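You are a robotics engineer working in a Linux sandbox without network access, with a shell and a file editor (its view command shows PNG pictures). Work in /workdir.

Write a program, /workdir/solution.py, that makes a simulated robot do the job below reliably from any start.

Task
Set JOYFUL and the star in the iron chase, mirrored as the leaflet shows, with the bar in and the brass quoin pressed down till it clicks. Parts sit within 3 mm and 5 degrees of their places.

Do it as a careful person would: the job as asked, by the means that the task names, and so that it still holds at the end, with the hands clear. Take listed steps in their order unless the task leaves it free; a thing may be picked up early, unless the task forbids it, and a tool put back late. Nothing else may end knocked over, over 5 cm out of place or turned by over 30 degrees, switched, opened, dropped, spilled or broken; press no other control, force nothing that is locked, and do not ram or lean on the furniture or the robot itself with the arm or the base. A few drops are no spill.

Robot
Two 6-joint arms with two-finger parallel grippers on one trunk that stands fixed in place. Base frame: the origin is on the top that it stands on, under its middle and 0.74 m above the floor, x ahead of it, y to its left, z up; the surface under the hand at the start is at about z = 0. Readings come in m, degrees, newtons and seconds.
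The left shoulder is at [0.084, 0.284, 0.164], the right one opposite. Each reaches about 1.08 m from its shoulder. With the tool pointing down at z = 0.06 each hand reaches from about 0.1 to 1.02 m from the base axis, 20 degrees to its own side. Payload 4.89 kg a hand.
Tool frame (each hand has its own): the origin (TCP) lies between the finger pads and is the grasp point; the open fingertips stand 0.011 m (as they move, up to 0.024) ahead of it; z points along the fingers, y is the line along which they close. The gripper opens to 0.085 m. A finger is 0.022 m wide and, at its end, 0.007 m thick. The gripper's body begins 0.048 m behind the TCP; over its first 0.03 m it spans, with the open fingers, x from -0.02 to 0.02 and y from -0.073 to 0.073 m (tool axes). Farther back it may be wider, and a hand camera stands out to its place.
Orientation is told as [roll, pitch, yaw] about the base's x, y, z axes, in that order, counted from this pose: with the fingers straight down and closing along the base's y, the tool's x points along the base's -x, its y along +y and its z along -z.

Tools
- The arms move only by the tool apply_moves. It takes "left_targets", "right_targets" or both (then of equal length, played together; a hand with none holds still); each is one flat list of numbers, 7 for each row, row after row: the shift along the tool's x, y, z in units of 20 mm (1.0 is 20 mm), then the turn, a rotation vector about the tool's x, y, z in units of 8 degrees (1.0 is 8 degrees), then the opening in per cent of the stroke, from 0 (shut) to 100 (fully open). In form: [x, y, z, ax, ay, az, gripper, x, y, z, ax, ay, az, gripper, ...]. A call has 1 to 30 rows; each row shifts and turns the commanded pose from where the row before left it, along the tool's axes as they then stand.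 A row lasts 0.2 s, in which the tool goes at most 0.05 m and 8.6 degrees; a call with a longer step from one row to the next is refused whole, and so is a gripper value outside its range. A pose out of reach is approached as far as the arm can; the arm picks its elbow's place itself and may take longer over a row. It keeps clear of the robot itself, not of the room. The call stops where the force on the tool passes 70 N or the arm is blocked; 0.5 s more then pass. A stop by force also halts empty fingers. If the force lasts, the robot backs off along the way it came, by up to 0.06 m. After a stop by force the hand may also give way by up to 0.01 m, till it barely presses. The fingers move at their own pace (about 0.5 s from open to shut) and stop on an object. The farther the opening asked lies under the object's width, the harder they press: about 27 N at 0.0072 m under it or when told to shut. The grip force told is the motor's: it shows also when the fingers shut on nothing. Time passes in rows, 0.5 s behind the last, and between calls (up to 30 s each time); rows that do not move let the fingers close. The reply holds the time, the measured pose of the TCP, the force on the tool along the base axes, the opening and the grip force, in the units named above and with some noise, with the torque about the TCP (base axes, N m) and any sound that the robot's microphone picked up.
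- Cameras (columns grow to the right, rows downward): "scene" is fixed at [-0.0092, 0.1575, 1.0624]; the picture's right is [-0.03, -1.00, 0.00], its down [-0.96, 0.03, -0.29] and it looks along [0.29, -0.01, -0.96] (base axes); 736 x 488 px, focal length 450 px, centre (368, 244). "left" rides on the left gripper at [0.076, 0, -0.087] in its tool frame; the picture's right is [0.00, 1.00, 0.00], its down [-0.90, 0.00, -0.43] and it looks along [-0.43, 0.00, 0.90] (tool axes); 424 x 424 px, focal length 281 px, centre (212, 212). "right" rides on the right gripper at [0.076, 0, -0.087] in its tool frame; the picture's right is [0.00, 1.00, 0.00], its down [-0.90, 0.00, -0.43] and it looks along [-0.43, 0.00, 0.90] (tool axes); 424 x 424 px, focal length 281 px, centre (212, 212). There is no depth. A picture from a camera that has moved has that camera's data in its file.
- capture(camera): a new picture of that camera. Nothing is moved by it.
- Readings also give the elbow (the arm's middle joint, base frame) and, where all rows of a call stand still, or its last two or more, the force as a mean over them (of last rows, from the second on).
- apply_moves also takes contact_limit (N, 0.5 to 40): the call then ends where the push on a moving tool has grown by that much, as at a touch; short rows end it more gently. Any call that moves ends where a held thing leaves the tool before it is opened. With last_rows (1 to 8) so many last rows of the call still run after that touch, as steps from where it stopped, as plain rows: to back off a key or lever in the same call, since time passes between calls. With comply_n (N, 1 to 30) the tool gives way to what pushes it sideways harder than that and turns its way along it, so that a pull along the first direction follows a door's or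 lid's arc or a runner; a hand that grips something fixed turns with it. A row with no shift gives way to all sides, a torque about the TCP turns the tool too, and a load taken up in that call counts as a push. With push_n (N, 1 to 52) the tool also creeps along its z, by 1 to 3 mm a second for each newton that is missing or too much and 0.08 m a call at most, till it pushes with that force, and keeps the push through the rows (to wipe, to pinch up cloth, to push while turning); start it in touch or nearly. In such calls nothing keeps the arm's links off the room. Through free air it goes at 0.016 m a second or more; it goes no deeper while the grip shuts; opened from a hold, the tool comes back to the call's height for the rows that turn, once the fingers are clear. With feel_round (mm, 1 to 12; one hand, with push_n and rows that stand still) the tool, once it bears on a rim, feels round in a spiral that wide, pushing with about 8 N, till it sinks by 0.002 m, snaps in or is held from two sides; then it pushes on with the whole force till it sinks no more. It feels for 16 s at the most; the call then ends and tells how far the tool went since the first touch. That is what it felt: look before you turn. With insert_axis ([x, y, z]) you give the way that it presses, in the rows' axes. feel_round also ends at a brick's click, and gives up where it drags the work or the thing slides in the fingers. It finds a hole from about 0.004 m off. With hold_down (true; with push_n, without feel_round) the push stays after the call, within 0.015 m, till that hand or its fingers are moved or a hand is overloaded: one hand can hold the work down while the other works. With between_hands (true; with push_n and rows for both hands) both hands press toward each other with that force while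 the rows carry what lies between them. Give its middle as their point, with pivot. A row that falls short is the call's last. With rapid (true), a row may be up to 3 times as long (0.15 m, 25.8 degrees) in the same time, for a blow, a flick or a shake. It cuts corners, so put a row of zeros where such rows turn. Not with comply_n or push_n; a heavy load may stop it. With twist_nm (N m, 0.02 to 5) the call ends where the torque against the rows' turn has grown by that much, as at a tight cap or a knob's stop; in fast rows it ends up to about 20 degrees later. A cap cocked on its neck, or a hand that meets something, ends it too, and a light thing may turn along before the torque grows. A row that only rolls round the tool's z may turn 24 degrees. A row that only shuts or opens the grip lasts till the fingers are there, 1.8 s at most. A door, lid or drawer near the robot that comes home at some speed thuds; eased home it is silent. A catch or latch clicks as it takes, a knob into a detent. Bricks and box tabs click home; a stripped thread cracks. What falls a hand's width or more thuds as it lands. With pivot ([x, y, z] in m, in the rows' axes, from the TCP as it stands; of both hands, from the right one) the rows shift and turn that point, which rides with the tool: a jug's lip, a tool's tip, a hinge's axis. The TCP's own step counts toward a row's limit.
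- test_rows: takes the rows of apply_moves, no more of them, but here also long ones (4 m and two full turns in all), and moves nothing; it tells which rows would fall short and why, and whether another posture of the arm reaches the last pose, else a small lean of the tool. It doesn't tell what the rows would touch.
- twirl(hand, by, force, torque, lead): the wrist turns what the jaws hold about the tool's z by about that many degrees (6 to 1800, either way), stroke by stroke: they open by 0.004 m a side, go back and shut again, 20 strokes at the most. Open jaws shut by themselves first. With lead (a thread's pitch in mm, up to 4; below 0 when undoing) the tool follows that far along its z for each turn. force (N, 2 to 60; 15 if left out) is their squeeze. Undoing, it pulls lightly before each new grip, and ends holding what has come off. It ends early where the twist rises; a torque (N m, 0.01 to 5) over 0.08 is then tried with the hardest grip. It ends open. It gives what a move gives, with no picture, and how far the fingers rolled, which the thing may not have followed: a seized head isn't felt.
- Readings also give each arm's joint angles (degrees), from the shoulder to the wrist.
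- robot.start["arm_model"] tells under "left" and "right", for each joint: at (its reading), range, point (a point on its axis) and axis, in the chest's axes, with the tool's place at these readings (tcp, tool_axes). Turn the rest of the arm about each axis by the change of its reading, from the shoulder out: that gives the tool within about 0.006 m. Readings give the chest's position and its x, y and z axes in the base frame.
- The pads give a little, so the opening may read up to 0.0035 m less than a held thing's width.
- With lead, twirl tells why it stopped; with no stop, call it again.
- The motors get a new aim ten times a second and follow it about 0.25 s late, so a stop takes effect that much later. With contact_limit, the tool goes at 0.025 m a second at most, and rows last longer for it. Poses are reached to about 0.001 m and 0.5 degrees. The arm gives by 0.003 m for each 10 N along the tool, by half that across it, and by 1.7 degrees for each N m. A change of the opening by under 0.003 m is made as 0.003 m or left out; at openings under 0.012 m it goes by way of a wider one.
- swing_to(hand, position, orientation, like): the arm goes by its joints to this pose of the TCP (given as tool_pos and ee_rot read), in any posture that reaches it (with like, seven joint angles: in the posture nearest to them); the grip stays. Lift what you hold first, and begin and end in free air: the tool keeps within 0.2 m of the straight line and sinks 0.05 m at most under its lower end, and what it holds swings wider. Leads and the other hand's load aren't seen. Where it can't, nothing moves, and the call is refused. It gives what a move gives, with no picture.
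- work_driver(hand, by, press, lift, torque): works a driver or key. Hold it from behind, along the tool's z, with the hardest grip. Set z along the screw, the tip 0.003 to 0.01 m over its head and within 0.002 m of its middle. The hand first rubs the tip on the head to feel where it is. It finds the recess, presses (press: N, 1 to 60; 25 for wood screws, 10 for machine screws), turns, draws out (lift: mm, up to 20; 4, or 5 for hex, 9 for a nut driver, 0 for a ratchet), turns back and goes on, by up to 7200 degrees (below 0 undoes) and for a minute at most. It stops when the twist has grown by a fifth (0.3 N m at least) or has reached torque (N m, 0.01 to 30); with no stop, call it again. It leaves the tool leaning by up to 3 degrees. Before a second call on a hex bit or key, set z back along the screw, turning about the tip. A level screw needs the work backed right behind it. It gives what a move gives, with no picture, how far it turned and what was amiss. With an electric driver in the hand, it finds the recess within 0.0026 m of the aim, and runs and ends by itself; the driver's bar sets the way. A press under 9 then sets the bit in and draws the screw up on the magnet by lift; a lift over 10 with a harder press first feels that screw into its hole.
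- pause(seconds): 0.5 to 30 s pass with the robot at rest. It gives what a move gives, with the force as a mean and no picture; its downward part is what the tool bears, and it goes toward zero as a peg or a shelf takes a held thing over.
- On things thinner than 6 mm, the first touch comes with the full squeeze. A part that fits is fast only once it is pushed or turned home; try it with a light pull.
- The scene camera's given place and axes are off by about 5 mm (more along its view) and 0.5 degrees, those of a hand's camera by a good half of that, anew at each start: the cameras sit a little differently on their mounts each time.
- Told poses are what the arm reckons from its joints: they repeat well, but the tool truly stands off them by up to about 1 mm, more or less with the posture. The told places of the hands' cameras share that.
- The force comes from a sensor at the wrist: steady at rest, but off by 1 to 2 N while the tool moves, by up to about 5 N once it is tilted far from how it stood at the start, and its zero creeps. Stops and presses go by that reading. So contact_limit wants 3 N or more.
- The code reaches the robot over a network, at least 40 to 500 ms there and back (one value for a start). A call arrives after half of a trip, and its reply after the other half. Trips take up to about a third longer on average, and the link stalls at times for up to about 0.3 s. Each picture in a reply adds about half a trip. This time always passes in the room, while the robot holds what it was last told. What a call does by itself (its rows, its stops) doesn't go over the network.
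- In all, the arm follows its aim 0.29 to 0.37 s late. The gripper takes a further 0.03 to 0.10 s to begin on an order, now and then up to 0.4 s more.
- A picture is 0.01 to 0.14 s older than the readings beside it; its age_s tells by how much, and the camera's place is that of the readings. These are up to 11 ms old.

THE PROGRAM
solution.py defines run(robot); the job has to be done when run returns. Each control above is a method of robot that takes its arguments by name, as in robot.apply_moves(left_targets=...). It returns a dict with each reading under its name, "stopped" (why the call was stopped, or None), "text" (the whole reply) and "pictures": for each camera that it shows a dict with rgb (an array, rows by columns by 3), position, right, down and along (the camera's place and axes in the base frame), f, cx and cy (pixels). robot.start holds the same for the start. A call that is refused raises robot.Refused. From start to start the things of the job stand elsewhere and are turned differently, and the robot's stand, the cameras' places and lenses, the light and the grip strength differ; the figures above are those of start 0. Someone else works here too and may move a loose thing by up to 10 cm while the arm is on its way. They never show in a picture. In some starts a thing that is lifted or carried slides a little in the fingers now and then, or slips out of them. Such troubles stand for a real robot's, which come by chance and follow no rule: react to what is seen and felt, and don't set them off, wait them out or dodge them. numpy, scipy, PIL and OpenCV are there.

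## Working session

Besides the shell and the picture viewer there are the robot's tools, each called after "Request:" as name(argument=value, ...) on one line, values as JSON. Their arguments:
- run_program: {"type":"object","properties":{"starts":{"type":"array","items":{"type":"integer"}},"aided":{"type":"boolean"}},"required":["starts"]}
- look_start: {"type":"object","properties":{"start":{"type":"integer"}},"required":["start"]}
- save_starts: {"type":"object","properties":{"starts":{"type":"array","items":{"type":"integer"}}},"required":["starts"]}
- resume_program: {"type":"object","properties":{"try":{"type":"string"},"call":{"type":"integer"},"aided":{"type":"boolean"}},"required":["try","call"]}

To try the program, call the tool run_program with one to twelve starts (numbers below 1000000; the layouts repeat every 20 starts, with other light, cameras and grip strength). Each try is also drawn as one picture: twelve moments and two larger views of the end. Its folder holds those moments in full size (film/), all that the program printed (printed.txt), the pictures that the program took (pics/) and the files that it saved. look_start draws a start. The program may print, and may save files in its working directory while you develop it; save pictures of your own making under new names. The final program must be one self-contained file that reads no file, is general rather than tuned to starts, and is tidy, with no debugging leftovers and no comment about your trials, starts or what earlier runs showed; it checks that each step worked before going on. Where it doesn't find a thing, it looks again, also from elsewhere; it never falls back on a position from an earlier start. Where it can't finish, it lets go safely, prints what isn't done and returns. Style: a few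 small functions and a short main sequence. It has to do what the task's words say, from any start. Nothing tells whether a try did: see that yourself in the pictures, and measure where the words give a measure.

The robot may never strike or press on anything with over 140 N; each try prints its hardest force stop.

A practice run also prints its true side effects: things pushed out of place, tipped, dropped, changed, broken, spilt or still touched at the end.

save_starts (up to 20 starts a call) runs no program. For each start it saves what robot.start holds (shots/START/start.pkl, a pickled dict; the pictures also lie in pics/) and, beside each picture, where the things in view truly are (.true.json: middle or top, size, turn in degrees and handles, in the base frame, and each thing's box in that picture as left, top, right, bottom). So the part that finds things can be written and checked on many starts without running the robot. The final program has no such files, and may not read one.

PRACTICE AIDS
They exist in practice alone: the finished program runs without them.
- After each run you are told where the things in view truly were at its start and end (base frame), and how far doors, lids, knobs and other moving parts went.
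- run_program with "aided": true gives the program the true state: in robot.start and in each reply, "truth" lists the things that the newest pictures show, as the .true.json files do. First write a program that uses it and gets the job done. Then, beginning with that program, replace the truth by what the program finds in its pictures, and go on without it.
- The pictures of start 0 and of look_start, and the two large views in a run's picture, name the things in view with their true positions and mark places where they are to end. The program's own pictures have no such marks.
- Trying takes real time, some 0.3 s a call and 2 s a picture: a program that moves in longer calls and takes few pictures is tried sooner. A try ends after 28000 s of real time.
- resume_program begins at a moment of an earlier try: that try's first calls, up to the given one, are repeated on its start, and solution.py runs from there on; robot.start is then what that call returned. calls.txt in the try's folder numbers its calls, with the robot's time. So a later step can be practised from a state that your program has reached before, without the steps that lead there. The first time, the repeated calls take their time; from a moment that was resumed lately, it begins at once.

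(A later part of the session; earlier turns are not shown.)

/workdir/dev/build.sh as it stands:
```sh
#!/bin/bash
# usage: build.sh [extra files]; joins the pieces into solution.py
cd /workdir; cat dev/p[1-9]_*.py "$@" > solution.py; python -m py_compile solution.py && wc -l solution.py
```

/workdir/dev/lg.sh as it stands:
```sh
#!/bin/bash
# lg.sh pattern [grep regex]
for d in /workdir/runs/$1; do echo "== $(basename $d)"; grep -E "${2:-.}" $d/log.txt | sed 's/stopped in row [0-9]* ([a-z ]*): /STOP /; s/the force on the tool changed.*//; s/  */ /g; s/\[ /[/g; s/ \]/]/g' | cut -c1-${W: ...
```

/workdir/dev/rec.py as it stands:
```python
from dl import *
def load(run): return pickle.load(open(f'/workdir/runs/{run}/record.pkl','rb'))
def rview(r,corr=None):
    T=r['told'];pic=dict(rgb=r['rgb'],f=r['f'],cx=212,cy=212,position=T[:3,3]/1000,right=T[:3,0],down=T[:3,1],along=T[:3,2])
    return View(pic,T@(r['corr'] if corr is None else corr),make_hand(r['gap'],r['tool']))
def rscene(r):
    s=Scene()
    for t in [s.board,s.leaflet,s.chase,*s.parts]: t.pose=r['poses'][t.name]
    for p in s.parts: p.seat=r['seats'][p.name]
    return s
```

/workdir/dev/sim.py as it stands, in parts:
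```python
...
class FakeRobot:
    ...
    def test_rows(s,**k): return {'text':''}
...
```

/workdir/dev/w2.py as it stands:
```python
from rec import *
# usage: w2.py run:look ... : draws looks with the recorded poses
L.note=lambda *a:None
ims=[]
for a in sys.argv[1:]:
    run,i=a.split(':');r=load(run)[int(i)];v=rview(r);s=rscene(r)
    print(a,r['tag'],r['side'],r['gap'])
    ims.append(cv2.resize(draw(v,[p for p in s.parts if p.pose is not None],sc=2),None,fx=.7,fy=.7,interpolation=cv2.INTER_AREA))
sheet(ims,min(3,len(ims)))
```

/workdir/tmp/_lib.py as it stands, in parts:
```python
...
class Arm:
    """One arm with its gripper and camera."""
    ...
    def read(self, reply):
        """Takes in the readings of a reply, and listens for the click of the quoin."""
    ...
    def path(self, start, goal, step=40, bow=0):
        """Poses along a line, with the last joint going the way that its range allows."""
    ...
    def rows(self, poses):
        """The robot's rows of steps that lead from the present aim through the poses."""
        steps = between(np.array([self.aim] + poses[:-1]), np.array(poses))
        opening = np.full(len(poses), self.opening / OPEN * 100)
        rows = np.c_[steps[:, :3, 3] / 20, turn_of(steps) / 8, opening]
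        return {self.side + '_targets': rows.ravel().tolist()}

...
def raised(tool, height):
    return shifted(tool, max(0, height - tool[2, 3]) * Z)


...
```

Request:
run_program(starts=[412,413,414,415,416,417,418,421,425,427,405,424])

```text
start 412: the program ran to its end; ended at 1038 s after 580 calls; force stops 0; side effects: none; picture: runs/037_start412/film.png
truly, at the start (base frame, m): letter j block middle [0.404, 0.082, 0.02], turned -78.0 degrees; letter o block middle [0.21, -0.359, 0.02], turned -125.0 degrees; letter y block middle [0.209, 0.058, 0.02], turned 80.0 degrees; letter f block middle [0.434, -0.315, 0.02], turned -14.0 degrees; letter u block middle [0.208, 0.115, 0.02], turned -69.0 degrees; letter l block middle [0.351, -0.269, 0.02], turned 164.0 degrees; star block middle [0.352, -0.066, 0.02], turned 168.0 degrees; spacing bar middle [0.418, -0.168, 0.017], turned -74.0 degrees; brass quoin middle [0.409, 0.016, 0.019], turned 172.0 degrees; envelope pack middle [0.62, 0.365, 0.01], turned -83.0 degrees; greeting in type leaflet middle [0.603, -0.053, 0.133], turned -93.0 degrees; letterpress board middle [0.315, -0.125, 0.004], turned -90.0 degrees; iron chase middle [0.265, -0.125, 0.017], turned -90.0 degrees
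truly, at the end (base frame, m): letter j block middle [0.284, -0.207, 0.025], turned -90.0 degrees; letter o block middle [0.284, -0.182, 0.025], turned -90.0 degrees; letter y block middle [0.284, -0.154, 0.025], turned -90.0 degrees; letter f block middle [0.284, -0.13, 0.025], turned -90.0 degrees; letter u block middle [0.284, -0.105, 0.025], turned -90.0 degrees; letter l block middle [0.284, -0.08, 0.025], turned -90.0 degrees; star block middle [0.284, -0.053, 0.025], turned -90.0 degrees; spacing bar middle [0.259, -0.126, 0.022], turned -90.0 degrees; brass quoin middle [0.24, -0.125, 0.024], turned 90.0 degrees; greeting in type leaflet middle [0.603, -0.053, 0.133], turned -93.0 degrees; envelope pack middle [0.62, 0.365, 0.01], turned -83.0 degrees
Setback: gremlin.
Setback: gremlin.
Setback: gremlin.
Setback: F does not lie where it was seen.
Setback: F does not lie where it was seen.
Done: all is set and the quoin is home.

start 413: the program ran to its end; ended at 918 s after 543 calls; force stops 0; side effects: none; picture: runs/037_start413/film.png
truly, at the start (base frame, m): letter j block middle [0.314, 0.154, 0.02], turned 125.0 degrees; letter o block middle [0.44, -0.266, 0.019], turned -151.0 degrees; letter y block middle [0.231, 0.128, 0.02], turned -143.0 degrees; letter f block middle [0.362, -0.113, 0.02], turned 25.0 degrees; letter u block middle [0.223, 0.181, 0.02], turned -84.0 degrees; letter l block middle [0.418, -0.171, 0.02], turned 149.0 degrees; star block middle [0.409, 0.112, 0.02], turned 132.0 degrees; spacing bar middle [0.403, -0.025, 0.017], turned -90.0 degrees; brass quoin middle [0.341, 0.013, 0.019], turned -85.0 degrees; greeting in type leaflet middle [0.587, -0.001, 0.133], turned -97.0 degrees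; envelope pack middle [0.62, 0.465, 0.01], turned -83.0 degrees; letterpress board middle [0.315, -0.025, 0.004], turned -90.0 degrees; iron chase middle [0.265, -0.025, 0.017], turned -90.0 degrees
truly, at the end (base frame, m): letter j block middle [0.283, -0.107, 0.025], turned -90.0 degrees; letter o block middle [0.283, -0.082, 0.025], turned -90.0 degrees; letter y block middle [0.283, -0.054, 0.025], turned -90.0 degrees; letter f block middle [0.283, -0.03, 0.025], turned -90.0 degrees; letter u block middle [0.283, -0.005, 0.025], turned -90.0 degrees; letter l block middle [0.283, 0.02, 0.025], turned -90.0 degrees; star block middle [0.283, 0.047, 0.025], turned -90.0 degrees; spacing bar middle [0.258, -0.025, 0.022], turned -90.0 degrees; brass quoin middle [0.24, -0.025, 0.024], turned -90.0 degrees
Setback: J does not lie where it was seen.
Setback: gremlin.
Setback: gremlin.
Setback: gremlin.
Done: all is set and the quoin is home.

start 414: the program ran to its end; ended at 943 s after 618 calls; force stops 0; side effects: none; picture: runs/037_start414/film.png
truly, at the start (base frame, m): letter j block middle [0.414, -0.162, 0.02], turned -11.0 degrees; letter o block middle [0.222, -0.285, 0.02], turned -32.0 degrees; letter y block middle [0.185, 0.062, 0.017], turned 46.0 degrees; letter f block middle [0.362, -0.283, 0.02], turned 45.0 degrees; letter u block middle [0.294, 0.17, 0.02], turned 93.0 degrees; letter l block middle [0.364, -0.228, 0.02], turned 72.0 degrees; star block middle [0.392, 0.061, 0.02], turned 176.0 degrees; spacing bar middle [0.454, -0.267, 0.009], turned 93.0 degrees; brass quoin middle [0.315, 0.07, 0.019], turned -16.0 degrees; envelope pack middle [0.62, 0.415, 0.01], turned -83.0 degrees; greeting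 in type leaflet middle [0.601, -0.076, 0.133], turned -90.0 degrees; jute twine middle [0.63, -0.505, 0.037], turned 90.0 degrees
truly, at the end (base frame, m): letter j block middle [0.284, -0.157, 0.025], turned -90.0 degrees; letter o block middle [0.284, -0.132, 0.025], turned -90.0 degrees; letter y block middle [0.284, -0.104, 0.025], turned -90.0 degrees; letter f block middle [0.284, -0.08, 0.025], turned -90.0 degrees; letter u block middle [0.284, -0.055, 0.025], turned -90.0 degrees; letter l block middle [0.284, -0.03, 0.025], turned -90.0 degrees; star block middle [0.284, -0.003, 0.025], turned -90.0 degrees; spacing bar middle [0.259, -0.075, 0.022], turned 90.0 degrees; brass quoin middle [0.24, -0.075, 0.024], turned -90.0 degrees; greeting in type leaflet middle [0.601, -0.076, 0.133], turned -90.0 degrees
Setback: gremlin.
Setback: gremlin.
Setback: gremlin.
Setback: F does not lie where it was seen.
Setback: F cannot be made out in the fingers.
Setback: F did not come up.
Setback: the right arm was stopped: stopped in row 7 (right hand): the held thing left the tool; the commanded pose is now the measured one.
Done: all is set and the quoin is home.

start 415: the program ran to its end; ended at 721 s after 433 calls; force stops 0; side effects: none; picture: runs/037_start415/film.png
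truly, at the start (base frame, m): letter j block middle [0.353, 0.079, 0.02], turned 7.0 degrees; letter o block middle [0.255, -0.356, 0.02], turned -22.0 degrees; letter y block middle [0.21, 0.123, 0.02], turned 25.0 degrees; letter f block middle [0.325, -0.34, 0.02], turned -10.0 degrees; letter u block middle [0.42, 0.15, 0.016], turned -77.0 degrees; letter l block middle [0.388, -0.313, 0.02], turned 29.0 degrees; star block middle [0.364, 0.027, 0.02], turned -175.0 degrees; spacing bar middle [0.403, -0.125, 0.017], turned -90.0 degrees; brass quoin middle [0.34, -0.22, 0.019], turned 92.0 degrees; greeting in type leaflet middle [0.576, -0.07, 0.133], turned -93.0 degrees; letterpress board middle [0.315, -0.125, 0.004], turned -90.0 degrees; envelope pack middle [0.62, 0.365, 0.01], turned -83.0 degrees; iron chase middle [0.265, -0.125, 0.017], turned -90.0 degrees
truly, at the end (base frame, m): letter j block middle [0.284, -0.207, 0.025], turned -90.0 degrees; letter o block middle [0.284, -0.183, 0.025], turned 90.0 degrees; letter y block middle [0.284, -0.155, 0.025], turned -90.0 degrees; letter f block middle [0.284, -0.13, 0.025], turned -90.0 degrees; letter u block middle [0.284, -0.105, 0.025], turned -90.0 degrees; letter l block middle [0.284, -0.081, 0.025], turned -90.0 degrees; star block middle [0.284, -0.053, 0.025], turned -90.0 degrees; spacing bar middle [0.259, -0.126, 0.022], turned -90.0 degrees; brass quoin middle [0.24, -0.125, 0.024], turned 90.0 degrees; greeting in type leaflet middle [0.576, -0.07, 0.133], turned -93.0 degrees; envelope pack middle [0.62, 0.365, 0.01], turned -83.0 degrees
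Setback: the right arm was stopped: stopped in row 22 (right hand): the held thing left the tool; the commanded pose is now the measured one.
Setback: the right arm was stopped: stopped in row 7 (right hand): the held thing left the tool; the commanded pose is now the measured one.
Done: all is set and the quoin is home.

start 416: the program ran to its end; ended at 1058 s after 621 calls; force stops 0; side effects: none; picture: runs/037_start416/film.png
truly, at the start (base frame, m): letter j block middle [0.342, 0.174, 0.02], turned 179.0 degrees; letter o block middle [0.25, -0.267, 0.02], turned -85.0 degrees; letter y block middle [0.205, 0.125, 0.02], turned 168.0 degrees; letter f block middle [0.432, -0.204, 0.02], turned -28.0 degrees; letter u block middle [0.221, 0.203, 0.02], turned -41.0 degrees; letter l block middle [0.303, -0.164, 0.02], turned -94.0 degrees; star block middle [0.355, 0.096, 0.02], turned 46.0 degrees; spacing bar middle [0.403, -0.025, 0.017], turned -90.0 degrees; brass quoin middle [0.351, -0.025, 0.019], turned -90.0 degrees; greeting in type leaflet middle [0.576, 0.048, 0.133], turned -93.0 degrees; envelope pack middle [0.62, 0.465, 0.01], turned -83.0 degrees; letterpress board middle [0.315, -0.025, 0.004], turned -90.0 degrees; iron chase middle [0.265, -0.025, 0.017], turned -90.0 degrees
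truly, at the end (base frame, m): letter j block middle [0.283, -0.107, 0.025], turned -90.0 degrees; letter o block middle [0.283, -0.082, 0.025], turned 90.0 degrees; letter y block middle [0.283, -0.054, 0.025], turned -90.0 degrees; letter f block middle [0.283, -0.03, 0.025], turned -90.0 degrees; letter u block middle [0.283, -0.004, 0.025], turned -90.0 degrees; letter l block middle [0.283, 0.02, 0.025], turned -90.0 degrees; star block middle [0.283, 0.047, 0.025], turned -90.0 degrees; spacing bar middle [0.258, -0.026, 0.022], turned -90.0 degrees; brass quoin middle [0.24, -0.025, 0.024], turned -90.0 degrees; greeting in type leaflet middle [0.576, 0.048, 0.133], turned -93.0 degrees
Setback: gremlin.
Setback: gremlin.
Setback: Y does not lie where it was seen.
Setback: gremlin.
Setback: Y does not lie where it was seen.
Done: all is set and the quoin is home.

start 417: the program ran to its end; ended at 1080 s after 565 calls; force stops 0; side effects: none; picture: runs/037_start417/film.png
truly, at the start (base frame, m): letter j block middle [0.365, -0.027, 0.02], turned 168.0 degrees; letter o block middle [0.408, -0.334, 0.02], turned -163.0 degrees; letter y block middle [0.245, 0.07, 0.02], turned 80.0 degrees; letter f block middle [0.362, -0.097, 0.02], turned -91.0 degrees; letter u block middle [0.315, 0.175, 0.02], turned -44.0 degrees; letter l block middle [0.422, -0.27, 0.02], turned -34.0 degrees; star block middle [0.359, 0.037, 0.02], turned 94.0 degrees; spacing bar middle [0.403, -0.075, 0.017], turned -90.0 degrees; brass quoin middle [0.312, 0.1, 0.019], turned 90.0 degrees; envelope pack middle [0.62, 0.415, 0.01], turned -83.0 degrees; greeting in type leaflet middle [0.569, 0.032, 0.133], turned -91.0 degrees; letterpress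 board middle [0.315, -0.075, 0.004], turned -90.0 degrees; iron chase middle [0.265, -0.075, 0.017], turned -90.0 degrees
truly, at the end (base frame, m): letter j block middle [0.283, -0.157, 0.025], turned -90.0 degrees; letter o block middle [0.283, -0.132, 0.025], turned -90.0 degrees; letter y block middle [0.283, -0.104, 0.025], turned -90.0 degrees; letter f block middle [0.283, -0.08, 0.025], turned -90.0 degrees; letter u block middle [0.283, -0.055, 0.025], turned -90.0 degrees; letter l block middle [0.283, -0.03, 0.025], turned -90.0 degrees; star block middle [0.284, -0.003, 0.025], turned -90.0 degrees; spacing bar middle [0.258, -0.076, 0.022], turned -90.0 degrees; brass quoin middle [0.24, -0.075, 0.024], turned 90.0 degrees; greeting in type leaflet middle [0.569, 0.032, 0.133], turned -91.0 degrees
Setback: the right arm was stopped: stopped in row 9 (right hand): the held thing left the tool; the commanded pose is now the measured one.
Setback: gremlin.
Setback: O does not lie where it was seen.
Setback: Y does not lie where it was seen.
Setback: gremlin.
Setback: gremlin.
Done: all is set and the quoin is home.

start 418: the program ran to its end; ended at 973 s after 521 calls; force stops 0; side effects: none; picture: runs/037_start418/film.png
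truly, at the start (base frame, m): letter j block middle [0.298, 0.187, 0.02], turned -43.0 degrees; letter o block middle [0.133, -0.185, 0.017], turned -102.0 degrees; letter y block middle [0.158, 0.13, 0.02], turned -157.0 degrees; letter f block middle [0.274, -0.189, 0.02], turned 29.0 degrees; letter u block middle [0.327, 0.247, 0.017], turned 171.0 degrees; letter l block middle [0.297, -0.072, 0.02], turned 86.0 degrees; star block middle [0.326, 0.095, 0.02], turned 88.0 degrees; spacing bar middle [0.353, -0.025, 0.017], turned -90.0 degrees; brass quoin middle [0.383, 0.107, 0.019], turned -143.0 degrees; greeting in type leaflet middle [0.533, -0.061, 0.133], turned -90.0 degrees; envelope pack middle [0.57, 0.465, 0.01], turned -83.0 degrees; letterpress board middle [0.265, -0.025, 0.004], turned -90.0 degrees; iron chase middle [0.215, -0.025, 0.017], turned -90.0 degrees
truly, at the end (base frame, m): letter j block middle [0.233, -0.107, 0.025], turned -90.0 degrees; letter o block middle [0.233, -0.082, 0.025], turned -90.0 degrees; letter y block middle [0.233, -0.054, 0.025], turned -90.0 degrees; letter f block middle [0.233, -0.03, 0.025], turned -90.0 degrees; letter u block middle [0.233, -0.005, 0.025], turned -90.0 degrees; letter l block middle [0.233, 0.02, 0.025], turned -90.0 degrees; star block middle [0.233, 0.047, 0.025], turned -90.0 degrees; spacing bar middle [0.208, -0.026, 0.022], turned -90.0 degrees; brass quoin middle [0.19, -0.025, 0.024], turned -90.0 degrees; greeting in type leaflet middle [0.533, -0.061, 0.133], turned -90.0 degrees; jute twine middle [0.58, -0.455, 0.037], turned 90.0 degrees
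Setback: gremlin.
Setback: gremlin.
Setback: the fingers did not close on J.
Setback: gremlin.
Setback: J does not lie where it was seen.
Done: all is set and the quoin is home.

start 421: the program ran to its end; ended at 1140 s after 593 calls; force stops 0; side effects: none; picture: runs/037_start421/film.png
truly, at the start (base frame, m): letter j block middle [0.366, 0.07, 0.02], turned 32.0 degrees; letter o block middle [0.227, -0.286, 0.02], turned -90.0 degrees; letter y block middle [0.139, 0.092, 0.018], turned -123.0 degrees; letter f block middle [0.322, -0.321, 0.02], turned 59.0 degrees; letter u block middle [0.135, 0.029, 0.017], turned 80.0 degrees; letter l block middle [0.362, -0.242, 0.02], turned 66.0 degrees; star block middle [0.308, 0.01, 0.02], turned 107.0 degrees; spacing bar middle [0.329, -0.125, 0.017], turned -61.0 degrees; brass quoin middle [0.358, 0.01, 0.019], turned 80.0 degrees; greeting in type leaflet middle [0.538, -0.1, 0.133], turned -95.0 degrees; envelope pack middle [0.57, 0.365, 0.01], turned -83.0 degrees; letterpress board middle [0.265, -0.125, 0.004], turned -90.0 degrees
truly, at the end (base frame, m): letter j block middle [0.234, -0.207, 0.025], turned -90.0 degrees; letter o block middle [0.234, -0.182, 0.025], turned -90.0 degrees; letter y block middle [0.234, -0.154, 0.025], turned -90.0 degrees; letter l block middle [0.234, -0.08, 0.025], turned -90.0 degrees; spacing bar middle [0.209, -0.125, 0.022], turned -90.0 degrees; greeting in type leaflet middle [0.538, -0.1, 0.133], turned -95.0 degrees; envelope pack middle [0.57, 0.365, 0.01], turned -83.0 degrees
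Setback: gremlin.
Setback: the left arm finds no free way.
Setback: the left arm finds no free way.
Setback: gremlin.
Setback: gremlin.
Setback: F does not lie where it was seen.
Done: all is set and the quoin is home.

start 425: the program ran to its end; ended at 965 s after 519 calls; force stops 0; side effects: none; picture: runs/037_start425/film.png
truly, at the start (base frame, m): letter j block middle [0.397, 0.162, 0.02], turned -135.0 degrees; letter o block middle [0.221, -0.246, 0.02], turned 83.0 degrees; letter y block middle [0.256, 0.149, 0.02], turned 147.0 degrees; letter f block middle [0.302, -0.241, 0.02], turned 125.0 degrees; letter u block middle [0.365, 0.23, 0.02], turned -9.0 degrees; letter l block middle [0.346, -0.099, 0.02], turned -30.0 degrees; star block middle [0.345, 0.062, 0.02], turned 96.0 degrees; spacing bar middle [0.403, -0.025, 0.017], turned -90.0 degrees; brass quoin middle [0.351, -0.025, 0.019], turned -90.0 degrees; greeting in type leaflet middle [0.579, 0.043, 0.133], turned -90.0 degrees; envelope pack middle [0.62, 0.465, 0.01], turned -83.0 degrees; letterpress board middle [0.315, -0.025, 0.004], turned -90.0 degrees; iron chase middle [0.265, -0.025, 0.017], turned -90.0 degrees
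truly, at the end (base frame, m): letter j block middle [0.284, -0.107, 0.025], turned -90.0 degrees; letter o block middle [0.284, -0.082, 0.025], turned 90.0 degrees; letter y block middle [0.284, -0.054, 0.025], turned -90.0 degrees; letter f block middle [0.284, -0.03, 0.025], turned -90.0 degrees; letter u block middle [0.284, -0.004, 0.025], turned -90.0 degrees; letter l block middle [0.284, 0.02, 0.025], turned -90.0 degrees; star block middle [0.284, 0.047, 0.025], turned -90.0 degrees; spacing bar middle [0.258, -0.025, 0.022], turned -90.0 degrees; brass quoin middle [0.24, -0.025, 0.024], turned -90.0 degrees; greeting in type leaflet middle [0.579, 0.043, 0.133], turned -90.0 degrees
Setback: gremlin.
Setback: gremlin.
Setback: gremlin.
Done: all is set and the quoin is home.

start 427: the simulator could not run this start; take another

start 405: the program ran to its end; ended at 1154 s after 648 calls; force stops 0; side effects: none; picture: runs/037_start405/film.png
truly, at the start (base frame, m): letter j block middle [0.397, 0.162, 0.02], turned -135.0 degrees; letter o block middle [0.221, -0.246, 0.02], turned 83.0 degrees; letter y block middle [0.256, 0.149, 0.02], turned 147.0 degrees; letter u block middle [0.365, 0.23, 0.02], turned -9.0 degrees; letter l block middle [0.346, -0.099, 0.02], turned -30.0 degrees; star block middle [0.345, 0.062, 0.02], turned 96.0 degrees; spacing bar middle [0.403, -0.025, 0.017], turned -90.0 degrees; brass quoin middle [0.351, -0.025, 0.019], turned -90.0 degrees; greeting in type leaflet middle [0.579, 0.043, 0.133], turned -90.0 degrees; envelope pack middle [0.62, 0.465, 0.01], turned -83.0 degrees; letterpress board middle [0.315, -0.025, 0.004], turned -90.0 degrees; iron chase middle [0.265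, -0.025, 0.017], turned -90.0 degrees
truly, at the end (base frame, m): letter j block middle [0.284, -0.107, 0.025], turned -90.0 degrees; letter o block middle [0.284, -0.083, 0.025], turned 90.0 degrees; letter y block middle [0.284, -0.055, 0.025], turned -90.0 degrees; letter f block middle [0.284, -0.03, 0.025], turned -90.0 degrees; letter u block middle [0.284, -0.005, 0.025], turned -90.0 degrees; letter l block middle [0.284, 0.02, 0.025], turned -90.0 degrees; star block middle [0.284, 0.047, 0.025], turned -90.0 degrees; spacing bar middle [0.259, -0.026, 0.022], turned -90.0 degrees; brass quoin middle [0.24, -0.025, 0.024], turned -90.0 degrees; greeting in type leaflet middle [0.579, 0.043, 0.133], turned -90.0 degrees
Setback: gremlin.
Setback: gremlin.
Setback: Y does not lie where it was seen.
Setback: the right arm was stopped: stopped in row 1 (right hand): the held thing left the tool; the commanded pose is now the measured one.
Setback: gremlin.
Setback: the right arm was stopped: None.
Setback: the right arm was stopped: stopped in row 15 (right hand): the held thing left the tool; the commanded pose is now the measured one.
Done: all is set and the quoin is home.

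start 424: the program ran to its end; ended at 941 s after 545 calls; force stops 0; side effects: none; picture: runs/037_start424/film.png
truly, at the start (base frame, m): letter j block middle [0.426, -0.014, 0.02], turned 169.0 degrees; letter o block middle [0.209, -0.01, 0.02], turned -29.0 degrees; letter y block middle [0.335, 0.078, 0.02], turned 175.0 degrees; letter f block middle [0.344, -0.229, 0.02], turned -74.0 degrees; letter u block middle [0.246, 0.067, 0.02], turned 2.0 degrees; letter l block middle [0.377, -0.3, 0.02], turned -10.0 degrees; star block middle [0.305, -0.005, 0.02], turned 67.0 degrees; spacing bar middle [0.403, -0.175, 0.017], turned -90.0 degrees; brass quoin middle [0.357, -0.104, 0.019], turned -62.0 degrees; greeting in type leaflet middle [0.583, -0.164, 0.133], turned -89.0 degrees; letterpress board middle [0.315, -0.175, 0.004], turned -90.0 degrees; envelope pack middle [0.62, 0.315, 0.01], turned -83.0 degrees; iron chase middle [0.265, -0.175, 0.017], turned -90.0 degrees
truly, at the end (base frame, m): letter j block middle [0.283, -0.257, 0.025], turned -90.0 degrees; letter o block middle [0.284, -0.232, 0.025], turned -90.0 degrees; letter y block middle [0.284, -0.204, 0.025], turned -90.0 degrees; letter f block middle [0.284, -0.18, 0.025], turned -90.0 degrees; letter u block middle [0.284, -0.155, 0.025], turned -90.0 degrees; letter l block middle [0.284, -0.13, 0.025], turned -90.0 degrees; star block middle [0.284, -0.103, 0.025], turned -90.0 degrees; spacing bar middle [0.258, -0.175, 0.022], turned -90.0 degrees; brass quoin middle [0.24, -0.175, 0.024], turned -90.0 degrees; greeting in type leaflet middle [0.583, -0.164, 0.133], turned -89.0 degrees; envelope pack middle [0.62, 0.315, 0.01], turned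 -83.0 degrees
Setback: gremlin.
Setback: gremlin.
Setback: gremlin.
Setback: the right arm finds no free way.
Done: all is set and the quoin is home.
```

View /workdir/runs/037_start421/film.png

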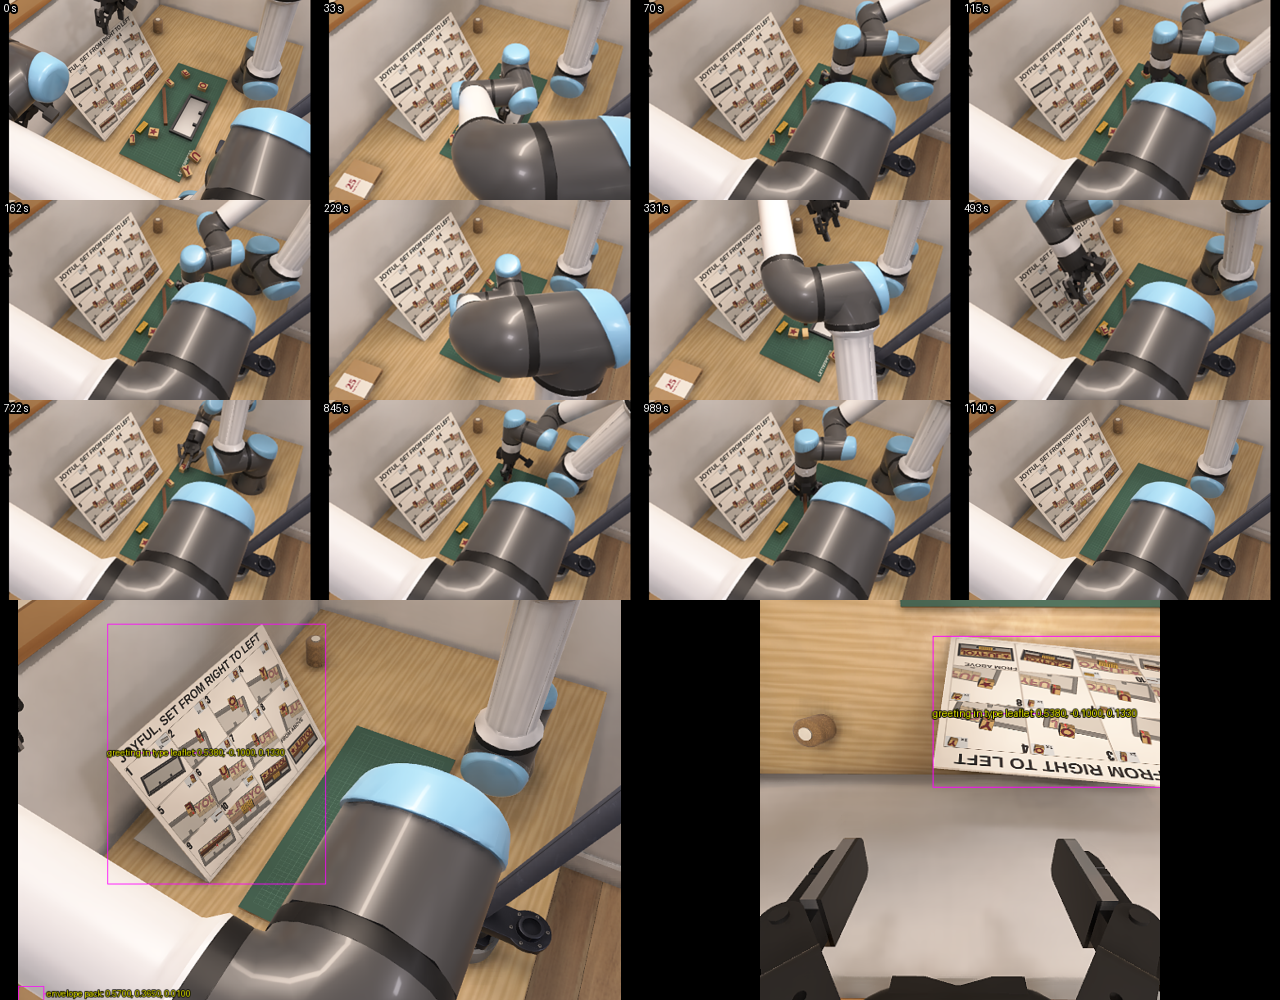

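```bash
cd /workdir/dev; W=260 ./lg.sh '037_start421' | grep -B9 -A3 'no free way'; W=260 ./lg.sh '037_start424' | grep -B9 -A3 'no free way';  W=400 ./lg.sh '037_start405' | grep -B9 -A3 'stopped: None'; ./lg.sh 037_start421 | tail -22
```

```text
 268 SEAT Y fit 0.91 score 0.91 195 [0.07 0.68 0.] free 0.92 [0.05 0.63 -0.14] 0.3
 269 found star 0.95 [307. 10. 19.] -163/0 False
 269 found L 0.80 [361. -242. 19.] 156/0 False
 269 found U 0.71 [134. 29. 16.] 169/18 False
 274 found bar 0.91 [328. -125. 18.] 29/0 False
 275 found quoin 0.93 [358. 10. 19.] 170/0 False
 307 found F 0.63 [268. -7. 20.] -58/90 False
 312 plan rejected left [253.5 -15.45 44.02] True True
 325 no way left [560. 286. 450.] False
 325 TROUBLE the left arm finds no free way 
 331 LOOK 28 look_down
 334 LOOK 29 look_down
 337 LOOK 30 look_down
--
 339 SEAT O fit 0.91 score 0.91 184 [-0.21 0.41 0.] free 0.86 [-0.04 0.37 -0.08] 1.0
 339 SEAT Y fit 0.90 score 0.90 171 [0.08 0.69 0.] free 0.88 [0.16 0.65 -0.07] 0.5
 341 found star 0.85 [308. 10. 19.] -163/0 False
 341 found L 0.79 [362. -242. 19.] 156/0 False
 341 found U 0.70 [135. 29. 17.] 169/20 False
 348 found bar 0.97 [329. -125. 18.] 29/0 False
 351 found quoin 0.76 [358. 10. 19.] 170/0 False
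 395 found F 0.72 [268. -7. 20.] 122/90 False
 413 no way left [560. 286. 450.] False
 413 TROUBLE the left arm finds no free way 
 419 LOOK 31 look_down
 422 LOOK 32 look_down
 425 LOOK 33 look_down
 644 LOOK 48 measure
 644 fits [0.87 0.81] free [-0.03 0. -0.14]
 644 in hand U fit 0.87 moved [0.04 -0. -0.] [0. -0. -0.]
 648 SHORT [1.6 1.17 -1.22] [-0.6 -0.3 2.9] STOP 
 656 LOOK 49 pick
 656 found U 1.06 [253. -355. 19.] 90/0 False
 656 pick U rolls 0 right hold [-2.5 0. 29.03] lean 15 open 50 moved [-0.9 0.35 0.] [0. -0. 0.18]
 661 gap 36.1 36.0
 665 no way right [282.39 -160.47 85.69] False
 665 TROUBLE the right arm finds no free way 
 676 SHORT [1.94 -0.62 -12.54] [0. 0.4 1.7] STOP 
 683 LOOK 50 look_down
 685 LOOK 51 look_down
 810 gap 36.0 36.0
 822 LOOK 60 measure
 822 fits [0.94 0.89] free [0.38 -0.01 -0.64]
 822 in hand L fit 0.94 moved [-0.11 -0. -0.03] [0. 0.02 -0.]
 832 plan rejected right [313.81 157.71 45.9] True True
 833 plan rejected right [313.81 157.71 45.9] True True
 837 plan rejected right [313.81 157.71 47.9] True True
 838 plan rejected right [313.81 157.71 47.9] True True
 846 SHORT [1.5 -4.3 2.1] [-0.5 0.7 -0.3] []
 846 TROUBLE the right arm was stopped: None 
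 851 LOOK 61 look_down
 854 LOOK 62 look_down
 857 LOOK 63 look_down
1135 sink 16.5 [-24.81 -0.01 16.14] F [-0.1 -0.3 -1.7]
1137 sink 13.5 [-24.81 -0.21 13.64] F [-0.9 -0.7 -1.6]
1140 sink 10.0 [-24.71 -0.16 11.84] F [-1.4 -0.8 1.9]
1144 LOOK 80 inspect
1144 chase fit 0.78 507 [215.01 -125.18 13.53] -0.05
1144 SEAT quoin fit 0.92 score 0.92 50 [0.56 -0.12 2.37] free 0.94 [0.4 -0.14 2.43] 1.1
1155 HEARD ['heard: snap']
1155 press 20 33.9 [-3.7 -4.7 19.2] True None
1157 SHORT [-0. -0.07 6.5] [0.4 -0.2 -0.9] []
1161 LOOK 81 look_down
1164 LOOK 82 look_down
1167 LOOK 83 look_down
1168 chase fit 0.83 2130 [215.38 -125.29 13.54] 0.01
1168 SEAT J fit 0.89 score 0.89 174 [0.18 0.03 0.] free 0.89 [0.03 -0.12 -0.02] 1.1
1168 SEAT O fit 0.91 score 0.91 223 [0.03 0.37 0.] free 0.91 [-0.04 0.37 -0.06] 0.4
1168 SEAT Y fit 0.90 score 0.90 163 [-0.02 0.56 0.] free 0.91 [-0.09 0.54 -0.12] 0.3
1168 SEAT F fit 0.94 score 0.94 153 [0.02 0.59 0.] free 0.82 [-0.12 0.66 0.12] 0.9
1168 SEAT U fit 0.93 score 0.93 193 [0.17 0.46 0.] free 0.79 [0.14 0.53 0.12] 0.5
1169 SEAT L fit 0.87 score 0.87 138 [0.09 0.41 0.] free 0.87 [0. 0.41 -0.13] 0.3
1169 SEAT star fit 0.88 score 0.88 220 [0.12 0.44 0.] free 0.88 [-0.02 0.52 -0.15] 0.6
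1169 SEAT bar fit 0.86 score 0.86 149 [-0.14 -0.47 0.] free 0.87 [0.07 -0.44 0.41] 0.6
1169 SEAT quoin fit 0.87 score 0.87 162 [-0.17 -0.1 0.41] free 0.91 [-0.6 -0.12 0.29] 2.3
```

```bash
cd /workdir/dev; cat x_resume.py; grep -n -B3 -A3 'test_rows' ../runs/037_start421/calls.txt | sed -n '1,10p' | cut -c1-200; awk '{print}' ../runs/037_start421/calls.txt | cut -c1-110 | sed -n '185,235p'
```

```text
_run3 = run


def run(robot):
    import pickle, glob
    RESUME = {46: ('024_start46', 55), 49: ('024_start49', 49), 25: ('024_start25', 43)}
    name, i = RESUME[WHICH]
    R = pickle.load(open(f'/workdir/runs/{name}/record.pkl', 'rb')); r = R[i]
    first = pickle.load(open(f'/workdir/shots/{int(name.split("start")[1]) % 20}/start.pkl', 'rb'))
    class Fake:
        def __getattr__(self, k): return getattr(robot, k)
    fake = Fake(); fake.start = first
    init = Worker.__init__

    def restore(w, rob):
        init(w, rob); s = w.scene
        for t in [s.board, s.leaflet, s.chase, *s.parts]: t.pose = r['poses'][t.name]
        for p in s.parts: p.seat = r['seats'][p.name]
        s.leaflet.boxes[0] = [(-2, -215, -20), (150, 215, 300)]
        if w.arm.side != r['side']: w.arms.reverse()
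        reply = robot.pause(seconds=0.5)
        for a in w.arms:
            q = [x for x in R[9:] if x['side'] == a.side and x['tag'] != 'measure_camera']
            if q: a.mount, a.measured = between(q[-1]['tool'], q[-1]['told']), True
            else: a.measured = True
            a.read(reply); a.aim = a.tool
        v = [x for x in R if x['tag'] == 'look_down'][0]
        s.find_board(View(dict(rgb=v['rgb'], f=v['f'], cx=212, cy=212), v['told'], make_hand(v['gap'], v['tool'])))
        s.board.pose = r['poses']['board']; w.planner.setbacks = 1
    Worker.__init__ = restore
    _run3(fake)
3-3 4.4 s apply_moves
4-4 6.0 s apply_moves
5-5 6.2 s capture
6:6 6.7 s test_rows
7-7 9.7 s apply_moves
8-8 10.9 s pause
9-9 11.2 s capture
10:10 13.3 s test_rows
11-11 16.2 s apply_moves
12:12 16.6 s test_rows
185 326.5 s capture
186 327.0 s test_rows
187 329.4 s apply_moves
188 330.8 s pause
189 331.0 s capture
190 351.9 s test_rows
191 353.2 s apply_moves
192 354.4 s apply_moves
193 355.5 s apply_moves
194 355.9 s test_rows
195 359.4 s apply_moves
196 360.7 s pause
197 361.1 s capture
198 361.5 s test_rows
199 363.9 s apply_moves
200 365.2 s pause
201 365.5 s capture
202 365.9 s test_rows
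203 368.5 s apply_moves
204 369.8 s pause
205 370.1 s capture
206 391.1 s test_rows
207 396.5 s apply_moves
208 397.4 s test_rows
209 398.1 s test_rows
210 399.3 s apply_moves
211 399.6 s test_rows
212 404.2 s apply_moves
213 405.5 s pause
214 405.8 s capture
215 407.7 s apply_moves
216 410.5 s apply_moves
217 412.5 s apply_moves
218 414.5 s apply_moves
219 415.1 s test_rows
220 421.1 s apply_moves
221 422.4 s pause
222 422.8 s capture
223 425.5 s apply_moves
224 428.1 s apply_moves
225 429.4 s apply_moves
226 432.0 s apply_moves
227 432.5 s test_rows
228 434.3 s apply_moves
229 434.6 s test_rows
230 438.2 s apply_moves
231 439.4 s pause
232 439.7 s capture
233 441.6 s apply_moves
234 444.4 s apply_moves
235 446.4 s apply_moves
```

```bash
cd /workdir/dev; export OMP_NUM_THREADS=1; python w2.py 037_start421:81 037_start421:82 037_start421:27
```

```text
037_start421:81 look_down right 84.8
037_start421:82 look_down right 84.8
037_start421:27 look_down left 84.8
```

View /workdir/tmp/a.png

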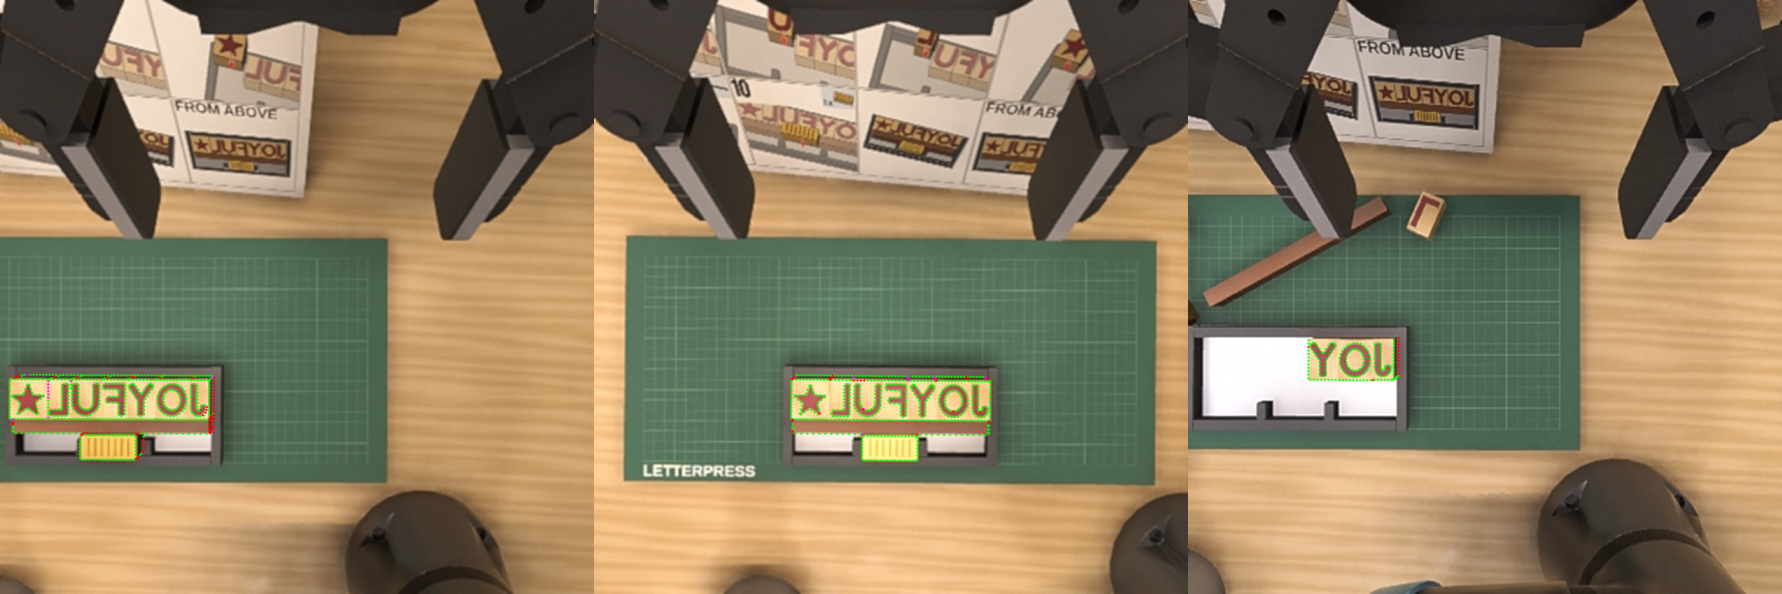

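```bash
cd /workdir/dev; cut -c1-110 ../runs/037_start421/calls.txt | sed -n '160,186p'; W=200 ./lg.sh '037_start421' | grep -E 'LOOK 2[4-9]|no way|rejected|GREM'
```

```text
160 274.6 s apply_moves
161 276.3 s apply_moves
162 276.6 s test_rows
163 280.8 s apply_moves
164 282.1 s pause
165 282.6 s capture
166 283.0 s test_rows
167 285.4 s apply_moves
168 286.7 s pause
169 287.1 s capture
170 287.6 s test_rows
171 289.9 s apply_moves
172 291.2 s pause
173 291.5 s capture
174 313.2 s test_rows
175 314.4 s apply_moves
176 315.6 s apply_moves
177 316.7 s apply_moves
178 317.1 s test_rows
179 320.4 s apply_moves
180 321.7 s pause
181 322.0 s capture
182 322.5 s test_rows
183 324.8 s apply_moves
184 326.2 s pause
185 326.5 s capture
186 327.0 s test_rows
 237 LOOK 24 pick
 254 GREMLIN dropped F [290.19 21.39 61.73] on star
 261 LOOK 25 look_down
 264 LOOK 26 look_down
 268 LOOK 27 look_down
 312 plan rejected left [253.5 -15.45 44.02] True True
 325 no way left [560. 286. 450.] False
 331 LOOK 28 look_down
 334 LOOK 29 look_down
 413 no way left [560. 286. 450.] False
 483 plan rejected right [255.44 -14.24 45.27] False False
 525 GREMLIN dropped F [335.1 11.32 64.13] on star
 606 GREMLIN dropped F [329.03 -2.87 52.12] on star
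 645 plan rejected right [341.23 4.38 50.15] False False
 762 plan rejected right [348.06 -48.4 40.08] False False
 763 plan rejected right [349.12 -52.59 42.58] False False
 765 plan rejected right [335.83 -66.01 36.92] False False
```

```bash
cd /workdir; cat > dev/x_probe.py <<'EOF'


def run(robot):
    import pickle
    first = pickle.load(open('/workdir/shots/1/start.pkl', 'rb'))
    class Fake:
        def __getattr__(self, k): return getattr(robot, k)
    fake = Fake(); fake.start = first
    arm = Arm(fake, 'left'); arm.read(robot.pause(seconds=0.5)); arm.aim = arm.tool
    print(arm.tool.round(1), arm.reply['left_joint angles'], arm.reply['right_tool_pos'])
    for height, bow in product((0, 400), (0, 50, -50, 120, -120)):
        a, b = raised(arm.aim, height), raised(arm.parking, height)
        way = (arm.path(arm.aim, a, 35) if height else []) + arm.path(a, b, 35, bow)
        sparse = way[::-1][::1 + len(way) // 29][::-1]
        print(height, bow, len(way), robot.test_rows(**arm.rows(sparse))['text'][:400])
EOF
bash dev/build.sh dev/x_probe.py
```

```text
1884 solution.py
```

Request:
resume_program(try="037_start421", call=173)

```text
start 421: the program ran to its end; ended at 296 s after 11 calls; force stops 0; side effects: none; picture: runs/038_start421/film.png
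truly, at the start (base frame, m): letter j block middle [0.366, 0.07, 0.02], turned 32.0 degrees; letter o block middle [0.227, -0.286, 0.02], turned -90.0 degrees; letter y block middle [0.139, 0.092, 0.018], turned -123.0 degrees; letter f block middle [0.322, -0.321, 0.02], turned 59.0 degrees; letter u block middle [0.135, 0.029, 0.017], turned 80.0 degrees; letter l block middle [0.362, -0.242, 0.02], turned 66.0 degrees; star block middle [0.308, 0.01, 0.02], turned 107.0 degrees; spacing bar middle [0.329, -0.125, 0.017], turned -61.0 degrees; brass quoin middle [0.358, 0.01, 0.019], turned 80.0 degrees; greeting in type leaflet middle [0.538, -0.1, 0.133], turned -95.0 degrees; envelope pack middle [0.57, 0.365, 0.01], turned -83.0 degrees; letterpress board middle [0.265, -0.125, 0.004], turned -90.0 degrees
truly, at the end (base frame, m): letter j block middle [0.233, -0.207, 0.025], turned -90.0 degrees; letter o block middle [0.233, -0.182, 0.025], turned -90.0 degrees; letter y block middle [0.233, -0.154, 0.025], turned -90.0 degrees; letter f block middle [0.268, -0.007, 0.02], turned 94.0 degrees; letter u block middle [0.134, 0.028, 0.017], turned 81.0 degrees; letter l block middle [0.362, -0.242, 0.02], turned 66.0 degrees; star block middle [0.308, 0.01, 0.02], turned 107.0 degrees; spacing bar middle [0.329, -0.125, 0.017], turned -61.0 degrees; brass quoin middle [0.358, 0.01, 0.019], turned 80.0 degrees; letterpress board middle [0.265, -0.125, 0.004], turned -90.0 degrees; iron chase middle [0.215, -0.125, 0.017], turned -90.0 degrees; greeting in type leaflet middle [0.538, -0.1, 0.133], turned -95.0 degrees; jute twine middle [0.58, -0.555, 0.037], turned 90.0 degrees
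[[  -0.9    0.    -0.4  317.1]
 [   0.     1.     0.  -295.9]
 [   0.4    0.    -0.9  262.9]
 [   0.     0.     0.     1. ]] [53.7, 46.0, 0.0, 36.7, 67.0, 70.0, 50.9] [0.5591, -0.287, 0.4502]
0 0 19 left hand would fall short: row 1, 2, 3, 4, 5, 6, 7, 8, 9, 10, 11, 12, 13, 14, 15, 16, 17, 18, 19 (row 1: the arm would meet the other arm; short by 0.014 m and 1.0 degrees; another posture of the arm reaches the last pose)
0 50 24 left hand would fall short: row 1, 2, 3, 4, 5, 6, 7, 8, 9, 10, 11, 12, 13, 14, 15, 16, 17, 18, 19, 20, 21, 22, 23, 24 (row 1: the arm would meet the other arm; short by 0.016 m and 1.0 degrees; another posture of the arm reaches the last pose)
0 -50 24 every row is in reach
0 120 30 left hand would fall short: row 1, 2, 3, 4, 5, 6, 7, 8, 9, 10, 11, 12, 13, 14, 15 (row 1: the arm would meet the other arm; short by 0.047 m and 1.0 degrees; another posture of the arm reaches the last pose)
0 -120 30 every row is in reach
400 0 23 left hand would fall short: row 1, 2, 3, 4, 5, 6, 7, 8, 9, 10, 11, 12, 13, 14, 15, 16, 17, 18, 19, 20, 21, 22, 23 (row 1: the arm would meet the other arm; short by 0.023 m and 0.0 degrees; another posture of the arm reaches the last pose)
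400 50 27 left hand would fall short: row 1, 2, 3, 4, 5, 6, 7, 8, 9, 10, 11, 12, 13, 14, 15, 16, 17, 18, 19, 20, 21, 22, 23, 24, 25, 26, 27 (row 1: the arm would meet the other arm; short by 0.023 m and 0.0 degrees; another posture of the arm reaches the last pose)
400 -50 27 left hand would fall short: row 1, 2, 3, 4, 5, 6, 7, 8, 9, 10, 11, 12, 13, 14, 15, 16, 17, 18, 19, 20, 21, 22, 23, 24, 25, 26, 27 (row 1: the arm would meet the other arm; short by 0.023 m and 0.0 degrees; another posture of the arm reaches the last pose)
400 120 33 left hand would fall short: row 1, 2, 3, 4, 5, 6, 7, 8, 9, 10, 11, 12, 13, 14, 15, 16, 17 (row 1: the arm would meet the other arm; short by 0.023 m and 0.0 degrees; another posture of the arm reaches the last pose)
400 -120 33 left hand would fall short: row 1, 2, 3, 4, 5, 6, 7, 8, 9, 10, 11, 12, 13, 14, 15, 16, 17 (row 1: the arm would meet the other arm; short by 0.023 m and 0.0 degrees; another posture of the arm reaches the last pose)
```

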